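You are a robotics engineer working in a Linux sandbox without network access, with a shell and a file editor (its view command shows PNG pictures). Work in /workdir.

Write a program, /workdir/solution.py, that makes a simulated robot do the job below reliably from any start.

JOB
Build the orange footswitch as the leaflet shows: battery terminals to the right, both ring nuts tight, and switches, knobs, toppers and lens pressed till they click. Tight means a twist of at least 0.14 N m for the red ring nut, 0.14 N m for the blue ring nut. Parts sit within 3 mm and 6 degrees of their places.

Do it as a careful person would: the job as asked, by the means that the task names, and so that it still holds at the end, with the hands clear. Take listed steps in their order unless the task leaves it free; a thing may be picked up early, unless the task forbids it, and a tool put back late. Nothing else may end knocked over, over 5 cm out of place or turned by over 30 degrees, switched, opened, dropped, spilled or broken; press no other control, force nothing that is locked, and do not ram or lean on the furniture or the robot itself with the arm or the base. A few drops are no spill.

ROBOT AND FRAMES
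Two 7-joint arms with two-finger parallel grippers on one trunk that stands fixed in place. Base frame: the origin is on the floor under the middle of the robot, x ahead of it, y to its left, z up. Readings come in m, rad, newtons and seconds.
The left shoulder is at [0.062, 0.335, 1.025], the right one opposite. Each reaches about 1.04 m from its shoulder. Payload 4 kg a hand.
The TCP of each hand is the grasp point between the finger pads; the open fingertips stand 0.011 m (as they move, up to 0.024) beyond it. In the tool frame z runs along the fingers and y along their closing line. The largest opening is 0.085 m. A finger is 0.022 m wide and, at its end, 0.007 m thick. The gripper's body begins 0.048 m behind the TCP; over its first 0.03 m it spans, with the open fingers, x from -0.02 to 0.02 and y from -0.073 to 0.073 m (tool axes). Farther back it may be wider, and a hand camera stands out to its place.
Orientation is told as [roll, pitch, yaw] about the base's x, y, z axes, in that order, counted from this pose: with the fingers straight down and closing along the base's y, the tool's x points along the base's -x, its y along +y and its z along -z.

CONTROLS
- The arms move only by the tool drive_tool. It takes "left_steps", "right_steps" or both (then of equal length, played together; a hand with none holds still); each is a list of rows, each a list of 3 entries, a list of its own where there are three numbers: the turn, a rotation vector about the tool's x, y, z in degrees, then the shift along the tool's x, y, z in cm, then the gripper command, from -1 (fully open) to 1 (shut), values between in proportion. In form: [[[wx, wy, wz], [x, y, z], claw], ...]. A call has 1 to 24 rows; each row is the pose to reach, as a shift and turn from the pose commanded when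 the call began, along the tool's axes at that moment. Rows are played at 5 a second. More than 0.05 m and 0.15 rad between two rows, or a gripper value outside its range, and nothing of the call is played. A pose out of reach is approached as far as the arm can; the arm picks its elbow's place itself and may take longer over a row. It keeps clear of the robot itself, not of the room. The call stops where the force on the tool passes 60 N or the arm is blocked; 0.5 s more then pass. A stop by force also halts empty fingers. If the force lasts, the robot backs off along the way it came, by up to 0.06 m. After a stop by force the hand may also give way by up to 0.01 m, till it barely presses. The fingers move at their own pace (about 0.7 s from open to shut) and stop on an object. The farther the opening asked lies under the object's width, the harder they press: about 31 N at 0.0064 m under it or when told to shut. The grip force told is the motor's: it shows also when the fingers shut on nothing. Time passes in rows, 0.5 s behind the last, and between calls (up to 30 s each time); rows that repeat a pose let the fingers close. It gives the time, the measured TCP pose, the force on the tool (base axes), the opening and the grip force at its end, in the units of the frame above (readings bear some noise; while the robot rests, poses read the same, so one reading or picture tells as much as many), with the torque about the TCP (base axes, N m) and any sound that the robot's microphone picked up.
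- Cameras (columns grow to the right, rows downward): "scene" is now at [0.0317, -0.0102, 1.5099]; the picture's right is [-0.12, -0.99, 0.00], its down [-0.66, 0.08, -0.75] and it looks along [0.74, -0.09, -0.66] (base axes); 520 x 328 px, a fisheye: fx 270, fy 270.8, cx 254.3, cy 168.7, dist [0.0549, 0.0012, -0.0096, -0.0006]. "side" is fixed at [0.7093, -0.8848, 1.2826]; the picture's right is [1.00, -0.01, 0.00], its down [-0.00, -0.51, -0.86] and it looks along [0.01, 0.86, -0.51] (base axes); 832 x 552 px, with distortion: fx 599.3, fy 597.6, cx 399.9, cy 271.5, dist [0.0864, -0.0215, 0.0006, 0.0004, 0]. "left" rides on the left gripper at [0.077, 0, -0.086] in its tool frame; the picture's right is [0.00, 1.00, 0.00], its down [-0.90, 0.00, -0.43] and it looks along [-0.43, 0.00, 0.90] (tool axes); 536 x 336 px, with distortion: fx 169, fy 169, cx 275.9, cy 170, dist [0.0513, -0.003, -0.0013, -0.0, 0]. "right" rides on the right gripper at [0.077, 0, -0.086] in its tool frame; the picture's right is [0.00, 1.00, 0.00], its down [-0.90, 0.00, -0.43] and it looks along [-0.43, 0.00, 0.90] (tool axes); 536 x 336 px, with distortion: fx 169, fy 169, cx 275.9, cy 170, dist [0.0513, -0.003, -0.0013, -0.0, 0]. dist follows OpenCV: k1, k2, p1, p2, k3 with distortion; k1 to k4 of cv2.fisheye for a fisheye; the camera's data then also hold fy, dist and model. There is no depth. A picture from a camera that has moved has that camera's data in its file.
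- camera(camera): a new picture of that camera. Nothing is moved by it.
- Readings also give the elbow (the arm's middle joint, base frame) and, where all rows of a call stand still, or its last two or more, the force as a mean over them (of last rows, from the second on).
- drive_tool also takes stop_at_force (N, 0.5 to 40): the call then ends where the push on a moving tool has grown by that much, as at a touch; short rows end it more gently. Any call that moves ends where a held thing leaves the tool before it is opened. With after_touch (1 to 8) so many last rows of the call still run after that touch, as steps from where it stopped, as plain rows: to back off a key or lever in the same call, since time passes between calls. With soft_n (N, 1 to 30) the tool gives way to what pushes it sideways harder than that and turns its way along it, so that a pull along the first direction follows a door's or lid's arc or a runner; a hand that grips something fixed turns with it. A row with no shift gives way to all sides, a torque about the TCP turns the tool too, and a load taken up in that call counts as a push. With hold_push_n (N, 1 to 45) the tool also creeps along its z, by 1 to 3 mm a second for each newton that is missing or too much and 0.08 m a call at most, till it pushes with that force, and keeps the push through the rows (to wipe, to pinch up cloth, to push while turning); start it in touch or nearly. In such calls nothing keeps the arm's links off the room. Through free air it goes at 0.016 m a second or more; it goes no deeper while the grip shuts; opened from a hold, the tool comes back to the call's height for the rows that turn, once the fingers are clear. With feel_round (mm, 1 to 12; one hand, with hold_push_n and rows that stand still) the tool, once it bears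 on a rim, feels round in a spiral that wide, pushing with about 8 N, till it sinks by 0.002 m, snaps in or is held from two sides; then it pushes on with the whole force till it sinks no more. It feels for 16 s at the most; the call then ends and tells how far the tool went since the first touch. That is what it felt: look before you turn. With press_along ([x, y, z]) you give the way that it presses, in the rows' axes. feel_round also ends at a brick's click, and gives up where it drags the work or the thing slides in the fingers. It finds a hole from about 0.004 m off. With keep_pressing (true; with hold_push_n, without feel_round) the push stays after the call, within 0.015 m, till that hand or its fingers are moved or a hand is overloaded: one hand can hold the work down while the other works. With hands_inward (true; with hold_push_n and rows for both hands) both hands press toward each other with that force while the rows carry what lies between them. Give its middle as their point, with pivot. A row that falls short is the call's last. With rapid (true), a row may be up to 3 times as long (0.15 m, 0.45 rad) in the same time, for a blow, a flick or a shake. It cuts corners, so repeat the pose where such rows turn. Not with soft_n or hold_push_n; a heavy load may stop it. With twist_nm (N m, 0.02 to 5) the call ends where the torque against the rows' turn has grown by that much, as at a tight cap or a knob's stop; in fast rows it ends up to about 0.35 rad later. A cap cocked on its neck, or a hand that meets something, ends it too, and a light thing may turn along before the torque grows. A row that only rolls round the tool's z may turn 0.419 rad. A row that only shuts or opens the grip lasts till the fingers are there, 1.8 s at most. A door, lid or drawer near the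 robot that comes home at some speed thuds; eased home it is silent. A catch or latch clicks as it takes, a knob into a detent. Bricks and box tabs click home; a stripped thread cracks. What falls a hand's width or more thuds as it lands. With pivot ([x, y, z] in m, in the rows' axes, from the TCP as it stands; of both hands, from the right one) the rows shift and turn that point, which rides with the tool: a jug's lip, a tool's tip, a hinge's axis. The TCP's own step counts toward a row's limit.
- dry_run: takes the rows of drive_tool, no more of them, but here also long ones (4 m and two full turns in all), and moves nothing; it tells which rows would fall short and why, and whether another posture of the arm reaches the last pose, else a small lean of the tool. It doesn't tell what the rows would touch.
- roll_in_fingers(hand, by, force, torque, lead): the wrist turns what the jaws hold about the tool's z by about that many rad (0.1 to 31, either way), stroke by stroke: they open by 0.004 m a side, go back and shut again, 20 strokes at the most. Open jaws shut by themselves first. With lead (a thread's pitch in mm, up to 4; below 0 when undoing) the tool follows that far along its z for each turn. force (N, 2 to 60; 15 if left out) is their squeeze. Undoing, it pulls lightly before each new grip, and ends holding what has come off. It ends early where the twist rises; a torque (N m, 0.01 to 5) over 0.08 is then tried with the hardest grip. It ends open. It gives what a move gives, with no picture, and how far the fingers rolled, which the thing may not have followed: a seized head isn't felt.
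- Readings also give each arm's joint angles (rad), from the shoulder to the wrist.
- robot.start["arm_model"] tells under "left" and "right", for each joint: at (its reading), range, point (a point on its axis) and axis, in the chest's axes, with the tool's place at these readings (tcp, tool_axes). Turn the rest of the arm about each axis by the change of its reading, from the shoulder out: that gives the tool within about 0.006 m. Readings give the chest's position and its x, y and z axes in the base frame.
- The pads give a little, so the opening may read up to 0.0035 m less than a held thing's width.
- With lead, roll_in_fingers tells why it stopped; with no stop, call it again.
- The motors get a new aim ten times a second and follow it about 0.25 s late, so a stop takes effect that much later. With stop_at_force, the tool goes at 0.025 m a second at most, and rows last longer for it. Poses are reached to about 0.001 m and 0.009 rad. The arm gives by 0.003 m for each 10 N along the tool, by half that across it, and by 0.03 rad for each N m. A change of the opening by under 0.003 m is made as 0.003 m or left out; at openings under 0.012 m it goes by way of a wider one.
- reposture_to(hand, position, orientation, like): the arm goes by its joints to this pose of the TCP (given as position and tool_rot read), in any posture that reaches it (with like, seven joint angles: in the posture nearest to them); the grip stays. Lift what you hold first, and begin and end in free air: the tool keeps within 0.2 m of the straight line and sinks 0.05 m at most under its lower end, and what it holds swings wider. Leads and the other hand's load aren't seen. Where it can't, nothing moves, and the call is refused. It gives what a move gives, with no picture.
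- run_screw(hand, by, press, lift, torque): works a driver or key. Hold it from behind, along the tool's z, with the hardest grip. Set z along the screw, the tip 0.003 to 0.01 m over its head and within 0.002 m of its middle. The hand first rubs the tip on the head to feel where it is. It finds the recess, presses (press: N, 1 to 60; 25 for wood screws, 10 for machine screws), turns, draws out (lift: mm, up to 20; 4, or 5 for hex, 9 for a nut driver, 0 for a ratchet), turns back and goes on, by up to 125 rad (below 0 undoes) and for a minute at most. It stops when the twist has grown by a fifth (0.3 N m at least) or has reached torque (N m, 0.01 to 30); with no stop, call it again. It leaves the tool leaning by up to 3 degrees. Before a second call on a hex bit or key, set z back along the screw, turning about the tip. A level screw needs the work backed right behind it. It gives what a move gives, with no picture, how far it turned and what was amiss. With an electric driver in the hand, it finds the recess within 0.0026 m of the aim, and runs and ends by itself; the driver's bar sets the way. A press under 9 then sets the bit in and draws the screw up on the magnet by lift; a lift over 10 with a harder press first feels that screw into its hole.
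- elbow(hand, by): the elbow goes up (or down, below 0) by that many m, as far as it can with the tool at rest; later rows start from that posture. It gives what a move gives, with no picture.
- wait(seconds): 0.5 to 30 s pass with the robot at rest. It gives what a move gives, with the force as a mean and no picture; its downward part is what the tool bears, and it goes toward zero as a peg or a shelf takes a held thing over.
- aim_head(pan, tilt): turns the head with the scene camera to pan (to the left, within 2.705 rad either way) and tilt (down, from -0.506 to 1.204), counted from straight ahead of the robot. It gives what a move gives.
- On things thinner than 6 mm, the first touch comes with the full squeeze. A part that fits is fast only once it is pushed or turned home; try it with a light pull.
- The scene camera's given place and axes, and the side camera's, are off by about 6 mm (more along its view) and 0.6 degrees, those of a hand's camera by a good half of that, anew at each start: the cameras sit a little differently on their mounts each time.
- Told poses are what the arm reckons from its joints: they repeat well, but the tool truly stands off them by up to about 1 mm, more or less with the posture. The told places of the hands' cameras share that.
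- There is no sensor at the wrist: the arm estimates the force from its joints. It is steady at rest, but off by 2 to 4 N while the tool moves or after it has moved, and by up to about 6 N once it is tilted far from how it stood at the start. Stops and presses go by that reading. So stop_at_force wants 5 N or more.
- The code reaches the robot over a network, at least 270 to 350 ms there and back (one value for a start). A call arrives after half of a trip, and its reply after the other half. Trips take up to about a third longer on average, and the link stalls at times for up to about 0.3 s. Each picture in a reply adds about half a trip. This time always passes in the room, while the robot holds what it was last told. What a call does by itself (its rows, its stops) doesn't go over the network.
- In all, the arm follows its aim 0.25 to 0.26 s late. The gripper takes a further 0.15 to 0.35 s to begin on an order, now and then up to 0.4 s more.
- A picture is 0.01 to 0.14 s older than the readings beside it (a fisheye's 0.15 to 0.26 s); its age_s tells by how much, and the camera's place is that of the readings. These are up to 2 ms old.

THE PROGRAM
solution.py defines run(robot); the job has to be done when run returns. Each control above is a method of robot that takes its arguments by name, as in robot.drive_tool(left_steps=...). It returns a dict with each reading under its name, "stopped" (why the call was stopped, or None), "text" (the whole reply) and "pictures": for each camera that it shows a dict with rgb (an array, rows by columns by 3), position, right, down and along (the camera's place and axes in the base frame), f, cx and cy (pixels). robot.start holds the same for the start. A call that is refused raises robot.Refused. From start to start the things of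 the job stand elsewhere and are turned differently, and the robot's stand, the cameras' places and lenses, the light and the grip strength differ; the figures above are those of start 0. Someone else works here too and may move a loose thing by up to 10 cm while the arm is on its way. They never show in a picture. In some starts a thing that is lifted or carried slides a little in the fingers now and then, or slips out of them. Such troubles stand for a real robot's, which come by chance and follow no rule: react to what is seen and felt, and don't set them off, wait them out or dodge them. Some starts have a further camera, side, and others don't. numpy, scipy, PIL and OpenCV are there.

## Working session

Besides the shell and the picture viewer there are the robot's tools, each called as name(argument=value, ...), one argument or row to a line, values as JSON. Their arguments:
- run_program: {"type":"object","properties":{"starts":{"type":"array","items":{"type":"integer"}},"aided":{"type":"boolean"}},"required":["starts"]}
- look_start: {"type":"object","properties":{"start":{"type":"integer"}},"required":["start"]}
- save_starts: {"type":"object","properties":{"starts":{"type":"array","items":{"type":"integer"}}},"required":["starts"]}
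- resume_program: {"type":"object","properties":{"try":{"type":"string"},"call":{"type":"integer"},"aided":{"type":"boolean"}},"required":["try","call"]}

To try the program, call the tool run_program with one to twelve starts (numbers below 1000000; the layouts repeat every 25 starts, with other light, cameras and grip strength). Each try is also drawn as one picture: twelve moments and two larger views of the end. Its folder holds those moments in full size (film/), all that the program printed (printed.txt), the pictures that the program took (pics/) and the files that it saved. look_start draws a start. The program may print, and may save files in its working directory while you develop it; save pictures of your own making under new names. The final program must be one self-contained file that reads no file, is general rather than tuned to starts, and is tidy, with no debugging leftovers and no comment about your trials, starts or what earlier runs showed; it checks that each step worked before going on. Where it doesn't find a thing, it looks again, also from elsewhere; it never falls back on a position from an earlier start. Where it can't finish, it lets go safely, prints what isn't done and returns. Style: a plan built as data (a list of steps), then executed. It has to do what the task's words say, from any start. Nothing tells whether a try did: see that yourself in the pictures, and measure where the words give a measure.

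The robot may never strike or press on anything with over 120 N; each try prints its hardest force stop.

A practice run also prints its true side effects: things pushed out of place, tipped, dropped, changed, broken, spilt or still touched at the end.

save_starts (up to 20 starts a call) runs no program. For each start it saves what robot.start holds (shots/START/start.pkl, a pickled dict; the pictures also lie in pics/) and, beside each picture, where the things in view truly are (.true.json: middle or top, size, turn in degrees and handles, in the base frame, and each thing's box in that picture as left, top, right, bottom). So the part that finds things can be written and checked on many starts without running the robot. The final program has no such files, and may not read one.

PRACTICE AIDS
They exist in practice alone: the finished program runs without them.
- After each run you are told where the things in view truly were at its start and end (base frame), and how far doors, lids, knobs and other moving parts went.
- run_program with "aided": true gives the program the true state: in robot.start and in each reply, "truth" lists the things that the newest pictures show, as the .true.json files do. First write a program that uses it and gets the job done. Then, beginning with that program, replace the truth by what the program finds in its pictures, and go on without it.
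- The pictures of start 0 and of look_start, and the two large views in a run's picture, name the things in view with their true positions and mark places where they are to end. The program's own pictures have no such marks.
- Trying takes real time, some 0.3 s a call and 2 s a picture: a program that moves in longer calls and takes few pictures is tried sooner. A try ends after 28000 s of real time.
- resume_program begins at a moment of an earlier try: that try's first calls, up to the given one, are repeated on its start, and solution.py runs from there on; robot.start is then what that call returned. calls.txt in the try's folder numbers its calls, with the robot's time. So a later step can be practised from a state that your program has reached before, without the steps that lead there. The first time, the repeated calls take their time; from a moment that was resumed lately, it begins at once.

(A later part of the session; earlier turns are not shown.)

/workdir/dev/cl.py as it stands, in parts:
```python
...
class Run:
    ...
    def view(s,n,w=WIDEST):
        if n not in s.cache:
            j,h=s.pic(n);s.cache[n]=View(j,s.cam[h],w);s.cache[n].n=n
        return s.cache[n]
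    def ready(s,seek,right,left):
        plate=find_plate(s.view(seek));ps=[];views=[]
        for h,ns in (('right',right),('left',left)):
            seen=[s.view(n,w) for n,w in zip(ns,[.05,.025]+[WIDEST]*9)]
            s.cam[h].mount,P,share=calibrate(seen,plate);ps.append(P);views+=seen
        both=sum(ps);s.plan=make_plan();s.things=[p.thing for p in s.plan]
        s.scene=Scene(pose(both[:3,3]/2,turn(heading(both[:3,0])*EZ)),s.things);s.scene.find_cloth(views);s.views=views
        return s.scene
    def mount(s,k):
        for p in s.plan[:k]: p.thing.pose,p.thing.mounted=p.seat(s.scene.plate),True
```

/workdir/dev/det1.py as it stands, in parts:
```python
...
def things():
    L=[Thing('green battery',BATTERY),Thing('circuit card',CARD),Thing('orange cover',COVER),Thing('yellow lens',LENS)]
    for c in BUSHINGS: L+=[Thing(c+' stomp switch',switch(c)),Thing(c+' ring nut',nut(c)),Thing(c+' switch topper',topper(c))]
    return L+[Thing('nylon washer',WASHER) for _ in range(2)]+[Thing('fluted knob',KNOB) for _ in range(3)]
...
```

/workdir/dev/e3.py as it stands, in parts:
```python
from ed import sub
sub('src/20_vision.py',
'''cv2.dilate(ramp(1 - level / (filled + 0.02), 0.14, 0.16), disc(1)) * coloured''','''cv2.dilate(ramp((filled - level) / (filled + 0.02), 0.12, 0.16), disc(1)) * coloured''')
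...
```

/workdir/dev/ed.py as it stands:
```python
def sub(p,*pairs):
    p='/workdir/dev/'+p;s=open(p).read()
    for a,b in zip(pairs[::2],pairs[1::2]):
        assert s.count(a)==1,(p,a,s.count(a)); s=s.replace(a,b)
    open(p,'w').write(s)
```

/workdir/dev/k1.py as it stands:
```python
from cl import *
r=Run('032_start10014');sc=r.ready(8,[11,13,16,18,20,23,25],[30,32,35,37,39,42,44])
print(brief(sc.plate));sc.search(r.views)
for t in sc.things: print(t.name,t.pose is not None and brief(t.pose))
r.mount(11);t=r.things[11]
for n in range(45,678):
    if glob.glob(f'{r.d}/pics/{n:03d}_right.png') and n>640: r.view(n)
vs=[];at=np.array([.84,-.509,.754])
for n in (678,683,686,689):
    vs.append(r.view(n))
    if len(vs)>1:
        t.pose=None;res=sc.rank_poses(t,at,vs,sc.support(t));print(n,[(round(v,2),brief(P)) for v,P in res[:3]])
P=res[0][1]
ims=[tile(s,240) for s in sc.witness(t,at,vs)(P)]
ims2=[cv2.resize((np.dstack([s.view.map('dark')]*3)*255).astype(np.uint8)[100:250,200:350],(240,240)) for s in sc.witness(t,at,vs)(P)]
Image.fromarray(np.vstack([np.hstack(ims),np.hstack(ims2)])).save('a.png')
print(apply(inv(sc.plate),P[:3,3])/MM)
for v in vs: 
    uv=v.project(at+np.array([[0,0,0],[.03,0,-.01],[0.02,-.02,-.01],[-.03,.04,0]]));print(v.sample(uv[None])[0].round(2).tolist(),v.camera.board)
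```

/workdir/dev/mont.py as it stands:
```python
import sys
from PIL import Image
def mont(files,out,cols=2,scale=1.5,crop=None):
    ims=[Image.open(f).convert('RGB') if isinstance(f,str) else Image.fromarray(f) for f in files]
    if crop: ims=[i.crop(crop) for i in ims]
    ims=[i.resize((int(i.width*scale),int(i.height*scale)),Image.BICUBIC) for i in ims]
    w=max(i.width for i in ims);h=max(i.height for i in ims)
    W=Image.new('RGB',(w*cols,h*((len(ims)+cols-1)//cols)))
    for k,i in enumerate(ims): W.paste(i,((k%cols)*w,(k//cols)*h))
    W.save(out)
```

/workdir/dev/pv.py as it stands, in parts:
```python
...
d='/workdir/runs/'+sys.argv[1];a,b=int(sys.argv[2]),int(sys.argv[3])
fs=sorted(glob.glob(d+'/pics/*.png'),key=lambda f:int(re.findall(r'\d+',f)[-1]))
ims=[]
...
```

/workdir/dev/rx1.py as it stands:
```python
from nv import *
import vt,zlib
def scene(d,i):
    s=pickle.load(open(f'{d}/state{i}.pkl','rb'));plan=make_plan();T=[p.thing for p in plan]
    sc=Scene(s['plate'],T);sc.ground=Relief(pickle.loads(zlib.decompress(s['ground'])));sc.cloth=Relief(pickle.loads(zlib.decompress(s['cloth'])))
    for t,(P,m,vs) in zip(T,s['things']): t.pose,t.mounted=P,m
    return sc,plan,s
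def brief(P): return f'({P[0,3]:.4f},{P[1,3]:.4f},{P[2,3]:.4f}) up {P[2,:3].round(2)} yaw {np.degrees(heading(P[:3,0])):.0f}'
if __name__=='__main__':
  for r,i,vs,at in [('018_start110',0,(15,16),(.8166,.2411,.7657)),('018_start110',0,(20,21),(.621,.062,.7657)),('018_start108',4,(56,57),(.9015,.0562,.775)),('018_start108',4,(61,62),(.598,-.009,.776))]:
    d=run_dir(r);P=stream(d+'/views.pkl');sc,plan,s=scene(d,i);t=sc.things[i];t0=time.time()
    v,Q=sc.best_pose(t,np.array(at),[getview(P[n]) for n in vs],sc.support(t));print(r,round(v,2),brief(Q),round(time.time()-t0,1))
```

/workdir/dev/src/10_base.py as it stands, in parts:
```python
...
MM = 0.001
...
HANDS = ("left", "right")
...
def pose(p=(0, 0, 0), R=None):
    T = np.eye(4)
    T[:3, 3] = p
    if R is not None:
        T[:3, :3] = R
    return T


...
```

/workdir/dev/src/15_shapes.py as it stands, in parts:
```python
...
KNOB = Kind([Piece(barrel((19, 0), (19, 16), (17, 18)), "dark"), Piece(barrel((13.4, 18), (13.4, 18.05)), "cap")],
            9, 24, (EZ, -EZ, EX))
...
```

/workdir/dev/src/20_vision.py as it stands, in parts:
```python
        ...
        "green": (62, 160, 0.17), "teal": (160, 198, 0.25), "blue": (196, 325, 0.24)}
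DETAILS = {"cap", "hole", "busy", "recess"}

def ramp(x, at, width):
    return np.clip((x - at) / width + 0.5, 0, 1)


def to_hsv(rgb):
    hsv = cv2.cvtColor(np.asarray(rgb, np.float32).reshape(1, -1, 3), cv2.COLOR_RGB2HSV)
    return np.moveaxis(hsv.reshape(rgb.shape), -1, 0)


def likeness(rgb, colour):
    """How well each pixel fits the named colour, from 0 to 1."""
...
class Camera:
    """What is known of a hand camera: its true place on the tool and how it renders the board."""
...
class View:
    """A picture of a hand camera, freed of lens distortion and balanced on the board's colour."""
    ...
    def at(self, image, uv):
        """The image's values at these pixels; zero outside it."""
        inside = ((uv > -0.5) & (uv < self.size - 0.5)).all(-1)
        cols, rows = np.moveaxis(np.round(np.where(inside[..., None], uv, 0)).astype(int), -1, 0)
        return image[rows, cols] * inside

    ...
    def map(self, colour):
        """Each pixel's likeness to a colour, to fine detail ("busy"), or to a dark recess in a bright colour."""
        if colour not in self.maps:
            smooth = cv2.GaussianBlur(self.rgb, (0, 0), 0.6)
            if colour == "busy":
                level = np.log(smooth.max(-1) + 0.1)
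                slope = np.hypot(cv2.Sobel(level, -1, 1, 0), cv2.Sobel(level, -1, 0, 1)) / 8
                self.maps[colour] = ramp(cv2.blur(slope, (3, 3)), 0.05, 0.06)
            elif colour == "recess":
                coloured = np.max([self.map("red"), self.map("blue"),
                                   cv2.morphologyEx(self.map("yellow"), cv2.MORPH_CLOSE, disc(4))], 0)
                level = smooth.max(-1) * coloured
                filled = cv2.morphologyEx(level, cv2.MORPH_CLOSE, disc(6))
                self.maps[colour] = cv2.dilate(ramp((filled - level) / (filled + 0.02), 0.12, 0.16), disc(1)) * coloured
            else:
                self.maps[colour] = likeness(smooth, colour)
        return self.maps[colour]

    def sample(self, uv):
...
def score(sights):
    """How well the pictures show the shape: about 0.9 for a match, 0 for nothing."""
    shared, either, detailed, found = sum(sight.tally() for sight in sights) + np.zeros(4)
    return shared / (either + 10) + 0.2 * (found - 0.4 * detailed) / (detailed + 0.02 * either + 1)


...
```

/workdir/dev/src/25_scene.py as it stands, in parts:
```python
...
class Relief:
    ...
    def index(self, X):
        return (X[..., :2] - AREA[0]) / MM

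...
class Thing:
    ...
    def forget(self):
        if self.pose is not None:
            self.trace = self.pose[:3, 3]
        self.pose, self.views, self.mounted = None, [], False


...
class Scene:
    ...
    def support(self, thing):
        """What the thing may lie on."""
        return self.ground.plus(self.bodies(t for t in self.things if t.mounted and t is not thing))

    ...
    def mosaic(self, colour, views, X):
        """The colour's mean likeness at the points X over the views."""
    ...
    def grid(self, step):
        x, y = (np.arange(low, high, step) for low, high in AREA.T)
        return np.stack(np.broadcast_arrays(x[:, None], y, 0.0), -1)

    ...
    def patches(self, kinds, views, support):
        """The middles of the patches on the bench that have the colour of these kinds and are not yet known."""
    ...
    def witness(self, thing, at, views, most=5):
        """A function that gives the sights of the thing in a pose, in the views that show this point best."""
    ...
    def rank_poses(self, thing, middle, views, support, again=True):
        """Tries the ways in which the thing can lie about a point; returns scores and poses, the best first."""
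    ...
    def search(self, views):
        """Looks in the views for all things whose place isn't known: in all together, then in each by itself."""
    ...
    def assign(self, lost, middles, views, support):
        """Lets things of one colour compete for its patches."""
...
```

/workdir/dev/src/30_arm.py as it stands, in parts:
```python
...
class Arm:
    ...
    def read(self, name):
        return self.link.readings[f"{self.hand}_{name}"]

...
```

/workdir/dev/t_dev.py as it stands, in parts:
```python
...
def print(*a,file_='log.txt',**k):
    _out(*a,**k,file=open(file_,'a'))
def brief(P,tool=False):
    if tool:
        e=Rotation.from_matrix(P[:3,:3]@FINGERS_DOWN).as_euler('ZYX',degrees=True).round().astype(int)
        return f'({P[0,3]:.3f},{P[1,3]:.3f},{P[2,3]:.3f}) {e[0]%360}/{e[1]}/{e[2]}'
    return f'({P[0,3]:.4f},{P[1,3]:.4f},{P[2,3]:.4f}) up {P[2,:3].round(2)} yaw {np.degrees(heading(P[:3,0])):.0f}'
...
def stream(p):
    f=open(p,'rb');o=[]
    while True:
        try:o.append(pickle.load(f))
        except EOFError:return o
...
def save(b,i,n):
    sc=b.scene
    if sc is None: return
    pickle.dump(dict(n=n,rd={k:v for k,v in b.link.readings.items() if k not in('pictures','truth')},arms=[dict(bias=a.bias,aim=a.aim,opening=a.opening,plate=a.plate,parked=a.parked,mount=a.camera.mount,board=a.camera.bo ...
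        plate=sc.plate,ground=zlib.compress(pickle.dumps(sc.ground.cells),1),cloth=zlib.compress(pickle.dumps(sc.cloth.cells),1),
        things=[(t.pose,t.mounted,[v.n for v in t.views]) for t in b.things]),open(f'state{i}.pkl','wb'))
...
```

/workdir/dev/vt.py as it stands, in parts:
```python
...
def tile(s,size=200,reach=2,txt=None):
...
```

```bash
cd /workdir/dev; cat > k4.py <<'EOF'
# initial survey regression for dark things under several thresholds
from rx1 import *
import rx1,vt,os
from multiprocessing import Pool
base=vt.likeness
PAR=[(.39,.16,.17),(.33,.14,.13),(.31,.12,.13),(.30,.12,.10)]
def job(d):
    try:
        P=stream(d+'/views.pkl');sc,plan,s=scene(d,0)
    except Exception as e: return None
    cams={}
    for h,a in zip(HANDS,s['arms']):
        c=Camera();c.mount=a['mount'];cams[h]=c
    views=[]
    for p in P[:15]:
        c=Camera();c.mount,c.board=cams[p[1]].mount,p[4];views.append(View(p[0],c,p[2]))
    views=views[1:];out=[]
    K=[t for t in sc.things if t.kind is KNOB]
    for a,b,c in PAR:
        def lk(rgb,colour):
            if colour!='dark': return base(rgb,colour)
            hue,sat,val=to_hsv(rgb);return ramp(-val,-a,b)*ramp(-sat*val,-c,.06)
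        vt.likeness=lk
        for v in views: v.maps.pop('dark',None)
        for t in K: t.pose=None
        sup=sc.support(None);mids=sc.patches([KNOB],views,sup)
        r=sorted([(round(float(sc.rank_poses(K[0],m,views,sup)[0][0]),2),tuple(m[:2].round(2).tolist())) for m in mids],reverse=True)
        out.append(r)
    return d.split('/')[-1],out
if __name__=='__main__':
    ds=[d for d in sorted(glob.glob('/workdir/runs/0[12]*')) if os.path.exists(d+'/state0.pkl') and d.split('/')[-1][:3] in('017','018','023','028')]
    res=[r for r in Pool(2).map(job,ds) if r];pickle.dump(res,open('k4.pkl','wb'))
    for i,p in enumerate(PAR):
        third=np.array([(o[i]+[(0,0)]*4)[2][0] for _,o in res]);fourth=np.array([(o[i]+[(0,0)]*4)[3][0] for _,o in res])
        print(p,'third',np.sort(third)[:8],'median',np.median(third),'fourth',np.sort(fourth)[-8:],'n',np.mean([len(o[i]) for _,o in res]).round(1))
    for n,o in res:
        if any((x+[(0,0)]*4)[2][0]<.68 for x in o): print(n,*[x[:4] for x in o],sep='\n   ')
EOF
time python3 k4.py
```

```text
(0.39, 0.16, 0.17) third [0.71 0.74 0.75 0.75 0.76 0.77 0.79 0.79] median 0.87 fourth [0.65 0.65 0.65 0.65 0.66 0.69 0.7  0.71] n 13.9
(0.33, 0.14, 0.13) third [0.57 0.59 0.61 0.61 0.62 0.64 0.64 0.65] median 0.73 fourth [0.6  0.6  0.6  0.61 0.61 0.62 0.66 0.66] n 12.9
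(0.31, 0.12, 0.13) third [0.54 0.56 0.57 0.57 0.6  0.6  0.6  0.6 ] median 0.7 fourth [0.59 0.6  0.61 0.62 0.62 0.62 0.63 0.64] n 12.4
(0.3, 0.12, 0.1) third [0.43 0.46 0.49 0.51 0.53 0.53 0.54 0.54] median 0.61 fourth [0.56 0.56 0.57 0.57 0.58 0.59 0.62 0.63] n 11.8
017_start100
   [(0.92, (0.79, -0.46)), (0.91, (0.67, -0.44)), (0.88, (0.76, -0.44)), (0.5, (0.62, 0.57))]
   [(0.86, (0.79, -0.46)), (0.81, (0.76, -0.44)), (0.78, (0.67, -0.44)), (0.38, (0.49, -0.11))]
   [(0.85, (0.79, -0.46)), (0.8, (0.76, -0.44)), (0.75, (0.67, -0.44)), (0.38, (0.49, -0.11))]
   [(0.78, (0.79, -0.46)), (0.73, (0.76, -0.44)), (0.65, (0.85, 0.12)), (0.63, (0.67, -0.44))]
017_start1007
   [(1.01, (0.82, -0.4)), (0.93, (0.76, -0.37)), (0.91, (0.68, -0.36)), (0.52, (0.79, 0.17))]
   [(0.97, (0.82, -0.4)), (0.82, (0.76, -0.36)), (0.77, (0.68, -0.36)), (0.45, (0.7, 0.36))]
   [(0.95, (0.82, -0.4)), (0.78, (0.76, -0.36)), (0.74, (0.68, -0.36)), (0.47, (0.7, 0.36))]
   [(0.9, (0.82, -0.4)), (0.68, (0.76, -0.36)), (0.62, (0.68, -0.36)), (0.46, (0.7, 0.36))]
017_start101
   [(1.0, (0.82, -0.47)), (0.93, (0.72, -0.43)), (0.93, (0.64, -0.43)), (0.39, (0.49, 0.04))]
   [(0.92, (0.82, -0.47)), (0.78, (0.72, -0.43)), (0.78, (0.64, -0.43)), (0.41, (0.76, 0.5))]
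   [(0.9, (0.82, -0.47)), (0.74, (0.64, -0.43)), (0.73, (0.72, -0.43)), (0.39, (0.49, 0.04))]
   [(0.85, (0.82, -0.48)), (0.62, (0.72, -0.43)), (0.62, (0.64, -0.43)), (0.39, (0.49, 0.04))]
017_start103
   [(1.01, (0.78, -0.34)), (0.93, (0.72, -0.36)), (0.9, (0.69, -0.36)), (0.5, (0.82, 0.25))]
   [(0.94, (0.78, -0.34)), (0.86, (0.72, -0.36)), (0.78, (0.69, -0.36)), (0.36, (0.76, 0.61))]
   [(0.92, (0.78, -0.34)), (0.82, (0.72, -0.36)), (0.72, (0.69, -0.36)), (0.37, (0.49, 0.17))]
   [(0.86, (0.78, -0.34)), (0.74, (0.72, -0.36)), (0.64, (0.69, -0.36)), (0.36, (0.72, 0.46))]
017_start106
   [(0.99, (0.79, -0.41)), (0.93, (0.75, -0.38)), (0.88, (0.69, -0.41)), (0.69, (0.85, 0.21))]
   [(0.91, (0.79, -0.41)), (0.84, (0.75, -0.38)), (0.71, (0.69, -0.41)), (0.52, (0.85, 0.21))]
   [(0.89, (0.79, -0.41)), (0.82, (0.75, -0.38)), (0.66, (0.69, -0.41)), (0.51, (0.85, 0.21))]
   [(0.82, (0.79, -0.41)), (0.72, (0.75, -0.38)), (0.57, (0.69, -0.41)), (0.41, (0.85, 0.21))]
017_start109
   [(0.86, (0.76, -0.37)), (0.79, (0.72, -0.35)), (0.79, (0.69, -0.41)), (0.61, (0.6, 0.6))]
   [(0.71, (0.76, -0.37)), (0.65, (0.72, -0.35)), (0.65, (0.69, -0.41)), (0.3, (0.49, 0.29))]
   [(0.68, (0.76, -0.37)), (0.62, (0.72, -0.35)), (0.6, (0.69, -0.41)), (0.37, (0.72, 0.41))]
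   [(0.6, (0.76, -0.37)), (0.54, (0.72, -0.35)), (0.53, (0.69, -0.41)), (0.37, (0.72, 0.41))]
017_start112
   [(0.96, (0.77, -0.39)), (0.91, (0.74, -0.41)), (0.87, (0.71, -0.39)), (0.45, (0.8, 0.35))]
   [(0.87, (0.77, -0.39)), (0.82, (0.74, -0.41)), (0.73, (0.71, -0.39)), (0.53, (0.77, 0.54))]
   [(0.86, (0.77, -0.39)), (0.79, (0.74, -0.41)), (0.68, (0.71, -0.39)), (0.52, (0.77, 0.54))]
   [(0.8, (0.77, -0.39)), (0.72, (0.74, -0.41)), (0.59, (0.71, -0.39)), (0.48, (0.76, 0.63))]
017_start114
   [(0.97, (0.7, -0.42)), (0.91, (0.84, -0.51)), (0.88, (0.68, -0.47)), (0.59, (0.82, 0.1))]
   [(0.93, (0.84, -0.51)), (0.87, (0.7, -0.42)), (0.71, (0.68, -0.47)), (0.61, (0.83, 0.09))]
   [(0.93, (0.84, -0.51)), (0.85, (0.7, -0.42)), (0.67, (0.68, -0.47)), (0.51, (0.83, 0.09))]
   [(0.93, (0.84, -0.51)), (0.74, (0.7, -0.42)), (0.6, (0.68, -0.47)), (0.51, (0.83, 0.09))]
017_start119
   [(0.93, (0.72, -0.36)), (0.89, (0.8, -0.37)), (0.84, (0.69, -0.41)), (0.51, (0.6, 0.6))]
   [(0.81, (0.72, -0.36)), (0.76, (0.79, -0.37)), (0.68, (0.69, -0.41)), (0.43, (0.6, 0.61))]
   [(0.79, (0.72, -0.36)), (0.73, (0.8, -0.37)), (0.64, (0.69, -0.41)), (0.34, (0.49, -0.38))]
   [(0.67, (0.72, -0.36)), (0.64, (0.79, -0.37)), (0.54, (0.69, -0.41)), (0.37, (0.72, 0.41))]
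017_start122
   [(0.89, (0.66, -0.37)), (0.86, (0.72, -0.36)), (0.81, (0.78, -0.36)), (0.49, (0.49, 0.3))]
   [(0.78, (0.66, -0.37)), (0.73, (0.72, -0.36)), (0.7, (0.84, 0.28)), (0.66, (0.78, -0.35))]
   [(0.76, (0.66, -0.37)), (0.72, (0.84, 0.28)), (0.7, (0.72, -0.36)), (0.63, (0.78, -0.35))]
   [(0.74, (0.84, 0.28)), (0.66, (0.66, -0.37)), (0.61, (0.73, -0.36)), (0.56, (0.78, -0.35))]
017_start5
   [(0.94, (0.8, -0.42)), (0.94, (0.74, -0.46)), (0.88, (0.72, -0.41)), (0.33, (0.49, 0.09))]
   [(0.84, (0.74, -0.46)), (0.82, (0.8, -0.42)), (0.75, (0.72, -0.41)), (0.32, (0.69, -0.12))]
   [(0.82, (0.74, -0.46)), (0.79, (0.8, -0.42)), (0.72, (0.72, -0.41)), (0.39, (0.72, 0.36))]
   [(0.75, (0.74, -0.46)), (0.72, (0.8, -0.42)), (0.64, (0.72, -0.41)), (0.57, (0.75, 0.55))]
018_start1007
   [(1.02, (0.83, -0.4)), (0.93, (0.76, -0.36)), (0.91, (0.68, -0.36)), (0.52, (0.79, 0.17))]
   [(0.97, (0.82, -0.4)), (0.82, (0.76, -0.37)), (0.77, (0.68, -0.36)), (0.47, (0.7, 0.36))]
   [(0.95, (0.82, -0.4)), (0.78, (0.76, -0.37)), (0.74, (0.68, -0.36)), (0.47, (0.7, 0.36))]
   [(0.9, (0.82, -0.4)), (0.68, (0.76, -0.36)), (0.61, (0.68, -0.36)), (0.46, (0.7, 0.36))]
018_start104
   [(0.83, (0.74, -0.46)), (0.77, (0.78, -0.42)), (0.76, (0.67, -0.44)), (0.57, (0.79, 0.26))]
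   [(0.71, (0.74, -0.46)), (0.63, (0.78, -0.42)), (0.61, (0.67, -0.44)), (0.25, (0.49, -0.27))]
   [(0.67, (0.74, -0.46)), (0.6, (0.83, 0.26)), (0.6, (0.78, -0.42)), (0.57, (0.66, -0.45))]
   [(0.6, (0.74, -0.46)), (0.59, (0.83, 0.26)), (0.54, (0.78, -0.42)), (0.52, (0.86, 0.24))]
018_start108
   [(0.82, (0.78, -0.38)), (0.79, (0.72, -0.38)), (0.79, (0.62, -0.35)), (0.38, (0.49, -0.38))]
   [(0.7, (0.78, -0.38)), (0.67, (0.62, -0.35)), (0.66, (0.72, -0.38)), (0.33, (0.58, 0.65))]
   [(0.69, (0.78, -0.38)), (0.65, (0.62, -0.35)), (0.63, (0.72, -0.38)), (0.33, (0.49, -0.23))]
   [(0.61, (0.78, -0.38)), (0.56, (0.62, -0.35)), (0.54, (0.72, -0.38)), (0.33, (0.49, -0.23))]
018_start110
   [(0.94, (0.75, -0.48)), (0.93, (0.83, -0.41)), (0.83, (0.65, -0.48)), (0.46, (0.79, 0.23))]
   [(0.85, (0.83, -0.41)), (0.79, (0.75, -0.48)), (0.64, (0.65, -0.48)), (0.46, (0.96, 0.15))]
   [(0.82, (0.83, -0.41)), (0.76, (0.75, -0.48)), (0.61, (0.65, -0.48)), (0.47, (0.96, 0.15))]
   [(0.72, (0.83, -0.41)), (0.64, (0.75, -0.48)), (0.43, (0.96, 0.15)), (0.38, (0.49, -0.27))]
018_start112
   [(0.95, (0.77, -0.39)), (0.92, (0.74, -0.41)), (0.87, (0.71, -0.39)), (0.45, (0.83, 0.47))]
   [(0.87, (0.77, -0.39)), (0.82, (0.74, -0.41)), (0.74, (0.71, -0.39)), (0.4, (0.49, -0.21))]
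   [(0.85, (0.77, -0.39)), (0.79, (0.74, -0.41)), (0.69, (0.71, -0.39)), (0.38, (0.49, -0.21))]
   [(0.8, (0.77, -0.39)), (0.73, (0.74, -0.41)), (0.61, (0.71, -0.39)), (0.37, (0.49, 0.14))]
018_start113
   [(0.96, (0.73, -0.39)), (0.91, (0.79, -0.36)), (0.89, (0.64, -0.41)), (0.44, (0.49, -0.21))]
   [(0.88, (0.73, -0.39)), (0.79, (0.64, -0.41)), (0.78, (0.79, -0.36)), (0.59, (0.83, -0.05))]
   [(0.86, (0.73, -0.39)), (0.76, (0.64, -0.41)), (0.75, (0.79, -0.36)), (0.4, (0.49, -0.21))]
   [(0.79, (0.73, -0.39)), (0.67, (0.79, -0.36)), (0.67, (0.64, -0.41)), (0.39, (0.49, -0.21))]
018_start116
   [(0.96, (0.79, -0.41)), (0.95, (0.74, -0.4)), (0.86, (0.69, -0.41)), (0.29, (0.59, 0.58))]
   [(0.89, (0.79, -0.41)), (0.87, (0.74, -0.4)), (0.75, (0.69, -0.41)), (0.45, (0.77, 0.55))]
   [(0.87, (0.79, -0.41)), (0.85, (0.74, -0.4)), (0.71, (0.69, -0.41)), (0.44, (0.77, 0.55))]
   [(0.81, (0.79, -0.41)), (0.78, (0.74, -0.4)), (0.64, (0.69, -0.41)), (0.4, (0.72, 0.41))]
018_start119
   [(0.92, (0.73, -0.36)), (0.88, (0.8, -0.37)), (0.83, (0.69, -0.41)), (0.49, (0.6, 0.6))]
   [(0.81, (0.72, -0.36)), (0.75, (0.79, -0.37)), (0.67, (0.69, -0.41)), (0.6, (0.85, 0.25))]
   [(0.79, (0.72, -0.36)), (0.72, (0.79, -0.37)), (0.64, (0.69, -0.41)), (0.6, (0.85, 0.25))]
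   [(0.67, (0.73, -0.36)), (0.63, (0.79, -0.37)), (0.55, (0.85, 0.25)), (0.54, (0.69, -0.41))]
018_start122
   [(0.89, (0.66, -0.37)), (0.86, (0.72, -0.36)), (0.8, (0.77, -0.36)), (0.38, (0.49, 0.3))]
   [(0.77, (0.66, -0.37)), (0.73, (0.72, -0.36)), (0.65, (0.78, -0.36)), (0.43, (0.76, 0.55))]
   [(0.75, (0.66, -0.37)), (0.74, (0.83, 0.28)), (0.7, (0.72, -0.36)), (0.62, (0.78, -0.36))]
   [(0.75, (0.84, 0.28)), (0.65, (0.66, -0.37)), (0.61, (0.72, -0.36)), (0.56, (0.78, -0.36))]
018_start330
   [(0.84, (0.74, -0.46)), (0.82, (0.8, -0.42)), (0.82, (0.72, -0.41)), (0.65, (0.62, 0.21))]
   [(0.76, (0.8, -0.42)), (0.76, (0.74, -0.46)), (0.73, (0.72, -0.41)), (0.34, (0.49, -0.27))]
   [(0.73, (0.8, -0.42)), (0.72, (0.74, -0.46)), (0.69, (0.72, -0.41)), (0.35, (0.76, 0.5))]
   [(0.71, (0.8, -0.42)), (0.7, (0.74, -0.46)), (0.66, (0.72, -0.41)), (0.3, (0.96, 0.04))]
023_start1005
   [(0.94, (0.72, -0.41)), (0.91, (0.74, -0.46)), (0.9, (0.8, -0.42)), (0.7, (0.62, 0.2))]
   [(0.83, (0.72, -0.41)), (0.79, (0.74, -0.46)), (0.76, (0.8, -0.42)), (0.43, (0.49, -0.11))]
   [(0.8, (0.72, -0.41)), (0.76, (0.74, -0.46)), (0.73, (0.8, -0.42)), (0.43, (0.49, -0.11))]
   [(0.7, (0.72, -0.41)), (0.67, (0.74, -0.46)), (0.64, (0.8, -0.42)), (0.43, (0.49, -0.11))]
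023_start110
   [(0.95, (0.83, -0.41)), (0.94, (0.75, -0.48)), (0.82, (0.65, -0.48)), (0.45, (0.95, 0.14))]
   [(0.86, (0.83, -0.41)), (0.8, (0.75, -0.48)), (0.61, (0.65, -0.48)), (0.45, (0.96, 0.15))]
   [(0.83, (0.83, -0.41)), (0.78, (0.75, -0.48)), (0.57, (0.65, -0.48)), (0.43, (0.96, 0.15))]
   [(0.74, (0.83, -0.41)), (0.65, (0.75, -0.48)), (0.46, (0.96, 0.15)), (0.42, (0.65, -0.48))]
023_start113
   [(0.96, (0.73, -0.39)), (0.91, (0.79, -0.36)), (0.89, (0.64, -0.41)), (0.44, (0.49, -0.21))]
   [(0.88, (0.73, -0.39)), (0.79, (0.64, -0.41)), (0.78, (0.79, -0.36)), (0.39, (0.49, -0.21))]
   [(0.86, (0.73, -0.39)), (0.76, (0.64, -0.41)), (0.74, (0.79, -0.36)), (0.4, (0.49, -0.21))]
   [(0.79, (0.73, -0.39)), (0.68, (0.64, -0.41)), (0.67, (0.79, -0.36)), (0.39, (0.49, -0.21))]
023_start117
   [(0.96, (0.8, -0.41)), (0.94, (0.74, -0.41)), (0.89, (0.69, -0.41)), (0.47, (0.7, -0.07))]
   [(0.87, (0.8, -0.41)), (0.85, (0.74, -0.41)), (0.75, (0.69, -0.41)), (0.46, (0.75, 0.57))]
   [(0.86, (0.8, -0.41)), (0.82, (0.74, -0.41)), (0.71, (0.69, -0.41)), (0.45, (0.75, 0.57))]
   [(0.79, (0.8, -0.41)), (0.73, (0.74, -0.41)), (0.61, (0.69, -0.41)), (0.41, (0.72, 0.41))]
023_start121
   [(0.94, (0.77, -0.41)), (0.91, (0.59, -0.42)), (0.82, (0.68, -0.4)), (0.47, (0.61, 0.17))]
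   [(0.84, (0.77, -0.41)), (0.79, (0.59, -0.42)), (0.66, (0.68, -0.4)), (0.37, (0.96, 0.07))]
   [(0.82, (0.77, -0.41)), (0.77, (0.59, -0.42)), (0.62, (0.68, -0.4)), (0.57, (0.6, 0.6))]
   [(0.75, (0.77, -0.41)), (0.68, (0.59, -0.42)), (0.54, (0.6, 0.6)), (0.53, (0.68, -0.4))]
023_start122
   [(0.89, (0.66, -0.37)), (0.88, (0.72, -0.36)), (0.81, (0.77, -0.36)), (0.42, (0.49, 0.3))]
   [(0.77, (0.66, -0.37)), (0.73, (0.72, -0.36)), (0.72, (0.84, 0.28)), (0.66, (0.78, -0.36))]
   [(0.74, (0.66, -0.37)), (0.72, (0.84, 0.28)), (0.7, (0.72, -0.36)), (0.62, (0.78, -0.36))]
   [(0.72, (0.84, 0.28)), (0.65, (0.66, -0.37)), (0.6, (0.72, -0.36)), (0.56, (0.78, -0.36))]
023_start330
   [(0.86, (0.72, -0.41)), (0.84, (0.74, -0.46)), (0.79, (0.8, -0.42)), (0.65, (0.62, 0.21))]
   [(0.74, (0.72, -0.41)), (0.73, (0.74, -0.46)), (0.68, (0.8, -0.42)), (0.62, (0.62, 0.2))]
   [(0.7, (0.74, -0.46)), (0.7, (0.72, -0.41)), (0.65, (0.8, -0.42)), (0.64, (0.62, 0.2))]
   [(0.65, (0.72, -0.41)), (0.64, (0.74, -0.46)), (0.6, (0.8, -0.42)), (0.38, (0.72, 0.36))]
023_start6056
   [(0.93, (0.79, -0.41)), (0.86, (0.75, -0.38)), (0.74, (0.69, -0.41)), (0.65, (0.85, 0.21))]
   [(0.85, (0.79, -0.41)), (0.75, (0.75, -0.38)), (0.66, (0.85, 0.21)), (0.6, (0.69, -0.41))]
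   [(0.83, (0.79, -0.41)), (0.72, (0.75, -0.38)), (0.56, (0.69, -0.41)), (0.53, (0.85, 0.2))]
   [(0.78, (0.79, -0.41)), (0.66, (0.85, 0.21)), (0.66, (0.75, -0.37)), (0.62, (0.74, 0.39))]
028_start8013
   [(0.89, (0.73, -0.39)), (0.8, (0.64, -0.41)), (0.75, (0.79, -0.36)), (0.38, (0.49, 0.14))]
   [(0.74, (0.73, -0.39)), (0.64, (0.64, -0.41)), (0.59, (0.79, -0.36)), (0.35, (0.49, -0.21))]
   [(0.71, (0.73, -0.39)), (0.6, (0.64, -0.41)), (0.57, (0.79, -0.36)), (0.33, (0.49, -0.21))]
   [(0.61, (0.73, -0.39)), (0.51, (0.79, -0.36)), (0.51, (0.64, -0.41)), (0.46, (0.77, 0.64))]
028_start8014
   [(0.9, (0.84, -0.51)), (0.87, (0.7, -0.42)), (0.77, (0.68, -0.47)), (0.6, (0.82, 0.1))]
   [(0.9, (0.84, -0.51)), (0.73, (0.7, -0.42)), (0.64, (0.68, -0.47)), (0.56, (0.83, 0.09))]
   [(0.9, (0.84, -0.51)), (0.71, (0.7, -0.42)), (0.6, (0.68, -0.47)), (0.54, (0.83, 0.09))]
   [(0.89, (0.84, -0.51)), (0.6, (0.7, -0.42)), (0.53, (0.68, -0.47)), (0.47, (0.83, 0.09))]
028_start8015
   [(0.98, (0.75, -0.43)), (0.96, (0.8, -0.45)), (0.95, (0.7, -0.42)), (0.36, (0.49, 0.26))]
   [(0.87, (0.8, -0.45)), (0.86, (0.75, -0.43)), (0.82, (0.7, -0.43)), (0.35, (0.49, -0.26))]
   [(0.86, (0.8, -0.45)), (0.84, (0.75, -0.43)), (0.78, (0.7, -0.43)), (0.34, (0.49, -0.26))]
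   [(0.78, (0.8, -0.45)), (0.74, (0.75, -0.43)), (0.67, (0.7, -0.42)), (0.33, (0.49, -0.26))]
028_start8016
   [(0.86, (0.79, -0.41)), (0.83, (0.74, -0.4)), (0.71, (0.69, -0.41)), (0.39, (0.49, 0.3))]
   [(0.75, (0.79, -0.41)), (0.7, (0.74, -0.4)), (0.57, (0.69, -0.41)), (0.5, (0.95, 0.05))]
   [(0.73, (0.79, -0.41)), (0.67, (0.74, -0.4)), (0.54, (0.69, -0.41)), (0.5, (0.95, 0.05))]
   [(0.65, (0.79, -0.41)), (0.58, (0.74, -0.4)), (0.49, (0.95, 0.05)), (0.46, (0.69, -0.41))]
028_start8017
   [(0.97, (0.79, -0.41)), (0.94, (0.74, -0.41)), (0.87, (0.69, -0.41)), (0.45, (0.76, 0.62))]
   [(0.88, (0.79, -0.41)), (0.84, (0.74, -0.41)), (0.7, (0.69, -0.41)), (0.46, (0.76, 0.62))]
   [(0.86, (0.79, -0.41)), (0.8, (0.74, -0.41)), (0.65, (0.69, -0.41)), (0.46, (0.76, 0.62))]
   [(0.8, (0.79, -0.41)), (0.74, (0.74, -0.41)), (0.57, (0.69, -0.41)), (0.48, (0.76, 0.62))]
028_start8019
   [(0.92, (0.8, -0.37)), (0.91, (0.72, -0.36)), (0.87, (0.69, -0.41)), (0.39, (0.49, 0.13))]
   [(0.8, (0.8, -0.37)), (0.8, (0.72, -0.36)), (0.73, (0.69, -0.41)), (0.38, (0.49, 0.13))]
   [(0.76, (0.79, -0.37)), (0.76, (0.72, -0.36)), (0.67, (0.69, -0.41)), (0.38, (0.49, 0.13))]
   [(0.7, (0.79, -0.37)), (0.7, (0.73, -0.36)), (0.61, (0.69, -0.41)), (0.39, (0.72, 0.41))]
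028_start8020
   [(0.98, (0.79, -0.39)), (0.91, (0.71, -0.42)), (0.91, (0.62, -0.39)), (0.41, (0.7, -0.03))]
   [(0.89, (0.79, -0.39)), (0.8, (0.62, -0.39)), (0.76, (0.71, -0.42)), (0.61, (0.82, -0.06))]
   [(0.87, (0.79, -0.39)), (0.77, (0.62, -0.39)), (0.71, (0.71, -0.42)), (0.61, (0.82, -0.06))]
   [(0.8, (0.79, -0.39)), (0.69, (0.62, -0.39)), (0.61, (0.71, -0.42)), (0.59, (0.82, -0.06))]
028_start8021
   [(0.95, (0.77, -0.41)), (0.88, (0.59, -0.42)), (0.85, (0.67, -0.41)), (0.39, (0.7, -0.03))]
   [(0.85, (0.77, -0.41)), (0.79, (0.59, -0.42)), (0.7, (0.67, -0.41)), (0.36, (0.49, -0.2))]
   [(0.83, (0.77, -0.41)), (0.77, (0.59, -0.42)), (0.66, (0.67, -0.4)), (0.37, (0.72, 0.41))]
   [(0.76, (0.77, -0.41)), (0.7, (0.59, -0.42)), (0.58, (0.67, -0.41)), (0.36, (0.72, 0.41))]
028_start8022
   [(0.88, (0.66, -0.37)), (0.85, (0.72, -0.36)), (0.75, (0.78, -0.35)), (0.52, (0.58, 0.58))]
   [(0.76, (0.66, -0.37)), (0.7, (0.73, -0.36)), (0.62, (0.78, -0.35)), (0.33, (0.49, -0.22))]
   [(0.74, (0.66, -0.37)), (0.67, (0.73, -0.36)), (0.6, (0.78, -0.35)), (0.32, (0.49, -0.22))]
   [(0.65, (0.66, -0.37)), (0.62, (0.84, 0.28)), (0.58, (0.72, -0.36)), (0.55, (0.78, -0.35))]
028_start8024
   [(0.9, (0.81, -0.37)), (0.9, (0.72, -0.36)), (0.88, (0.69, -0.41)), (0.65, (0.84, 0.1))]
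   [(0.8, (0.81, -0.37)), (0.77, (0.72, -0.36)), (0.74, (0.69, -0.41)), (0.48, (0.83, 0.1))]
   [(0.77, (0.81, -0.37)), (0.74, (0.72, -0.36)), (0.7, (0.69, -0.41)), (0.59, (0.83, 0.1))]
   [(0.69, (0.81, -0.37)), (0.65, (0.72, -0.36)), (0.61, (0.69, -0.41)), (0.43, (0.77, 0.62))]
real	3m59.153s
user	7m46.694s
sys	0m2.286s
```

```bash
cd /workdir/dev; cp -r src old/src_v7b 2>/dev/null; python3 - <<'EOF'
from ed import sub
sub('src/20_vision.py','''            else:
                self.maps[colour] = likeness(smooth, colour)
''','''            elif colour == "dark":
                # A thing has to be darker than its ground, too: where that is dim, the picture is brightened.
                ground = cv2.morphologyEx(np.maximum(smooth.max(-1), ~self.free), cv2.MORPH_CLOSE, np.ones((37, 37)))
                self.maps[colour] = likeness(smooth * np.maximum(LIFT / (ground[..., None] + 0.01), 1), colour)
            else:
                self.maps[colour] = likeness(smooth, colour)
''','DETAILS = {','LIFT = 0.72\nDETAILS = {')
s=open('k4.py').read()
s=s.replace("PAR=[(.39,.16,.17),(.33,.14,.13),(.31,.12,.13),(.30,.12,.10)]","PAR=[0.0,0.72,0.85]")
a=s.index("    for a,b,c in PAR:");b=s.index("        for v in views: v.maps")
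s=s[:a]+"    for a in PAR:\n        vt.LIFT=a\n"+s[b:]
s=s[:s.index("    for n,o in res:")]
open('k4.py','w').write(s)
EOF
time python3 k4.py; for L in 0.72 0.85; do sed -i "s/^LIFT = .*/LIFT = $L/" src/20_vision.py; python3 reg.py knob; python3 k1.py | grep "^68" | cut -c1-250; done
```

```text
0.0 third [0.71 0.74 0.75 0.75 0.76 0.77 0.79 0.79] median 0.87 fourth [0.65 0.65 0.65 0.65 0.66 0.69 0.7  0.71] n 13.9
0.72 third [0.71 0.74 0.75 0.75 0.76 0.77 0.79 0.79] median 0.87 fourth [0.65 0.66 0.66 0.66 0.67 0.68 0.7  0.71] n 14.8
0.85 third [0.7  0.73 0.75 0.75 0.76 0.76 0.77 0.79] median 0.87 fourth [0.61 0.63 0.63 0.63 0.65 0.65 0.67 0.69] n 13.0
017_start114 knob [110, 109] true 87.0 now 180 0.77 2.3 margin 0.009 was 180 0.78
018_start108 knob [117, 118] true 0.0 now 999 0.0 999 margin 0.0 was 90 0.29
knob upright 138 margin pct [0.263, 0.361, 0.409] contested 0.01
knob other 12 margin pct [0.033, 0.057, 0.088] contested 0.08
bad 2 of 150 mean score 0.937 p5 0.81 cpu 0.33
683 [(np.float64(0.86), '(0.8401,-0.5089,0.7546) up [0.99 0.13 0.  ] yaw 93'), (np.float64(0.86), '(0.8401,-0.5089,0.7546) up [ 0.99  0.13 -0.  ] yaw 93'), (np.float64(0.75), '(0.8413,-0.5076,0.7518) up [ 0.06  0.35 -0.93] yaw 168')]
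686 [(np.float64(0.82), '(0.8400,-0.5090,0.7546) up [0.99 0.13 0.  ] yaw 95'), (np.float64(0.82), '(0.8400,-0.5090,0.7546) up [ 0.99  0.13 -0.  ] yaw 94'), (np.float64(0.7), '(0.8400,-0.5105,0.7543) up [ 0.  0. -1.] yaw -173')]
689 [(np.float64(0.8), '(0.8402,-0.5090,0.7546) up [0.99 0.13 0.  ] yaw 94'), (np.float64(0.8), '(0.8402,-0.5090,0.7546) up [0.99 0.13 0.  ] yaw 94'), (np.float64(0.72), '(0.8398,-0.5095,0.7543) up [ 0.  0. -1.] yaw 170')]
018_start108 knob [117, 118] true 0.0 now 999 0.0 999 margin 0.0 was 90 0.29
knob upright 138 margin pct [0.311, 0.386, 0.438] contested 0.01
knob other 12 margin pct [0.037, 0.079, 0.104] contested 0.08
bad 1 of 150 mean score 0.947 p5 0.86 cpu 0.33
683 [(np.float64(0.91), '(0.8407,-0.5087,0.7537) up [0.99 0.12 0.06] yaw 118'), (np.float64(0.91), '(0.8407,-0.5087,0.7537) up [0.99 0.13 0.06] yaw 117'), (np.float64(0.78), '(0.8413,-0.5076,0.7518) up [ 0.06  0.35 -0.93] yaw 168')]
686 [(np.float64(0.89), '(0.8400,-0.5090,0.7546) up [ 0.99  0.13 -0.  ] yaw 94'), (np.float64(0.89), '(0.8400,-0.5090,0.7546) up [0.99 0.13 0.  ] yaw 95'), (np.float64(0.75), '(0.8393,-0.5090,0.7546) up [ 0.99 -0.13  0.  ] yaw 94')]
689 [(np.float64(0.87), '(0.8402,-0.5090,0.7546) up [0.99 0.13 0.  ] yaw 94'), (np.float64(0.87), '(0.8402,-0.5090,0.7546) up [0.99 0.13 0.  ] yaw 94'), (np.float64(0.77), '(0.8410,-0.5091,0.7529) up [ 0.96 -0.19 -0.18] yaw -132')]
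real	3m11.337s
user	6m2.967s
sys	0m2.150s
```

```bash
cd /workdir/dev; cat > k5.py <<'EOF'
from cl import *
import vt
r=Run('032_start10014');sc=r.ready(8,[11,13,16,18,20,23,25],[30,32,35,37,39,42,44])
r.mount(11);t=r.things[11]
ns=sorted(int(os.path.basename(f)[:-4].split('_')[0]) for f in glob.glob(r.d+'/pics/*.png') if 'left' in f or 'right' in f)
ns=[n for n in ns if n>=697]
def survey(group):
    for L in (0,.85):
        vt.LIFT=L;views=[r.view(n) for n in group]
        for v in views: v.maps.pop('dark',None)
        for q in r.things[11:]: q.forget()
        sc.search(views);P=t.pose
        print(group[0],L,P is not None and (brief(P),round(score(sc.witness(t,P[:3,3],views)(P)),2)))
survey(ns[:10])
# all later pairs of views
bad={0:0,.85:0};good={0:0,.85:0}
for a,b in list(zip(ns[10:],ns[11:]))[::2]:
    for L in (0,.85):
        vt.LIFT=L;views=[r.view(a),r.view(b)]
        for v in views: v.maps.pop('dark',None)
        t.forget();sup=sc.support(None)
        sc.assign([t],sc.patches([KNOB],views,sup),views,sup)
        if t.pose is not None:
            ok=np.linalg.norm(t.pose[:2,3]-[.84,-.505])<.03;(good if ok else bad)[L]+=1
            if not ok and L: print(a,b,brief(t.pose),round(score(sc.witness(t,t.pose[:3,3],views)(t.pose)),2))
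    r.cache.pop(a);r.cache.pop(b)
print('good',good,'bad',bad)
EOF
time python3 k5.py
```

```text
697 0 ('(0.4842,0.0114,0.7547) up [1. 0. 0.] yaw 86', np.float64(0.0))
697 0.85 ('(0.4842,0.0114,0.7547) up [1. 0. 0.] yaw 86', np.float64(0.0))
731 736 (0.4803,-0.0668,0.7547) up [1. 0. 0.] yaw -15 0.18
757 761 (0.6335,-0.5193,0.7632) up [ 0.85  0.06 -0.52] yaw -109 0.75
838 840 (0.4880,-0.6275,0.7547) up [1. 0. 0.] yaw 36 0.0
916 918 (0.4849,-0.2068,0.7547) up [1. 0. 0.] yaw -105 0.72
982 984 (0.4852,-0.0825,0.7547) up [1. 0. 0.] yaw 73 0.67
1009 1011 (0.4842,0.0134,0.7547) up [1. 0. 0.] yaw 87 0.0
1017 1020 (0.4791,0.2335,0.7547) up [1. 0. 0.] yaw 10 0.76
1069 1074 (0.6912,-0.5429,0.7547) up [1. 0. 0.] yaw -173 0.0
1159 1164 (0.4808,-0.0673,0.7543) up [ 0.  0. -1.] yaw -178 0.71
1234 1236 (0.4869,-0.1629,0.7547) up [1. 0. 0.] yaw -101 0.0
1251 1253 (0.8125,0.3582,0.7547) up [1. 0. 0.] yaw -154 0.0
1259 1262 (0.4788,0.2320,0.7547) up [1. 0. 0.] yaw 4 0.79
1283 1285 (0.5801,-0.5167,0.7654) up [ 0.88  0.39 -0.27] yaw -92 0.77
1367 1372 (0.7166,-0.5363,0.7547) up [1. 0. 0.] yaw -160 0.0
1382 1384 (0.4837,-0.2095,0.7547) up [1. 0. 0.] yaw 48 0.69
1462 1464 (0.4824,-0.2090,0.7547) up [1. 0. 0.] yaw 41 0.67
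1487 1489 (0.4838,-0.3228,0.7547) up [1. 0. 0.] yaw 92 0.68
1514 1521 (0.6025,-0.5404,0.7547) up [1. 0. 0.] yaw 164 0.67
1598 1602 (0.6036,-0.3947,0.7662) up [-0.  0.  1.] yaw -1 0.8
1610 1612 (0.4860,-0.2764,0.7547) up [1. 0. 0.] yaw -111 0.68
good {0: 2, 0.85: 16} bad {0: 21, 0.85: 20}
real	1m18.889s
user	1m17.701s
sys	0m2.036s
```

```bash
cd /workdir/dev; cat > k6.py <<'EOF'
exec(open('k5.py').read().split('def survey')[0])
views=[r.view(n) for n in ns[:10]]
for q in r.things[11:]: q.forget()
vt.DEBUG=0
sup=sc.support(None);ims=[]
for group in [views]+[[v] for v in views[::-1]]:
    out=[]
    for m in sc.patches([KNOB],group,sup):
        v,P=sc.rank_poses(t,m,views,sup)[0]
        if v>.5:
            out.append((m[:2].round(3).tolist(),round(float(v),2),P[:2,3].round(3).tolist()))
            if v>.6 and len(ims)<20:
                si=sc.witness(t,np.r_[m[:2],.755],views)(P)[:3];ims+=[tile(s,160,txt=f'{s.view.n} {v:.2f}') for s in si]
    print(len(group),group[0].n,out)
X=sc.grid(2*MM);X[...,2]=sup.at(X)+.009
M=(sc.mosaic('dark',views,X)*255).astype(np.uint8)[::-1,::-1]
ims+=[ims[0]*0]*(-len(ims)%7)
top=np.vstack([np.hstack(ims[i:i+7]) for i in range(0,len(ims),7)])
M=cv2.resize(np.dstack([M]*3),(1120,442))
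Image.fromarray(np.vstack([top,M])).save('a.png')
EOF
python3 k6.py
```

```text
10 697 [([0.492, 0.02], 0.6, [0.484, 0.011])]
1 718 []
1 716 []
1 714 []
1 712 [([0.492, 0.02], 0.6, [0.484, 0.011])]
1 710 []
1 707 []
1 705 []
1 703 []
1 699 []
1 697 []
```

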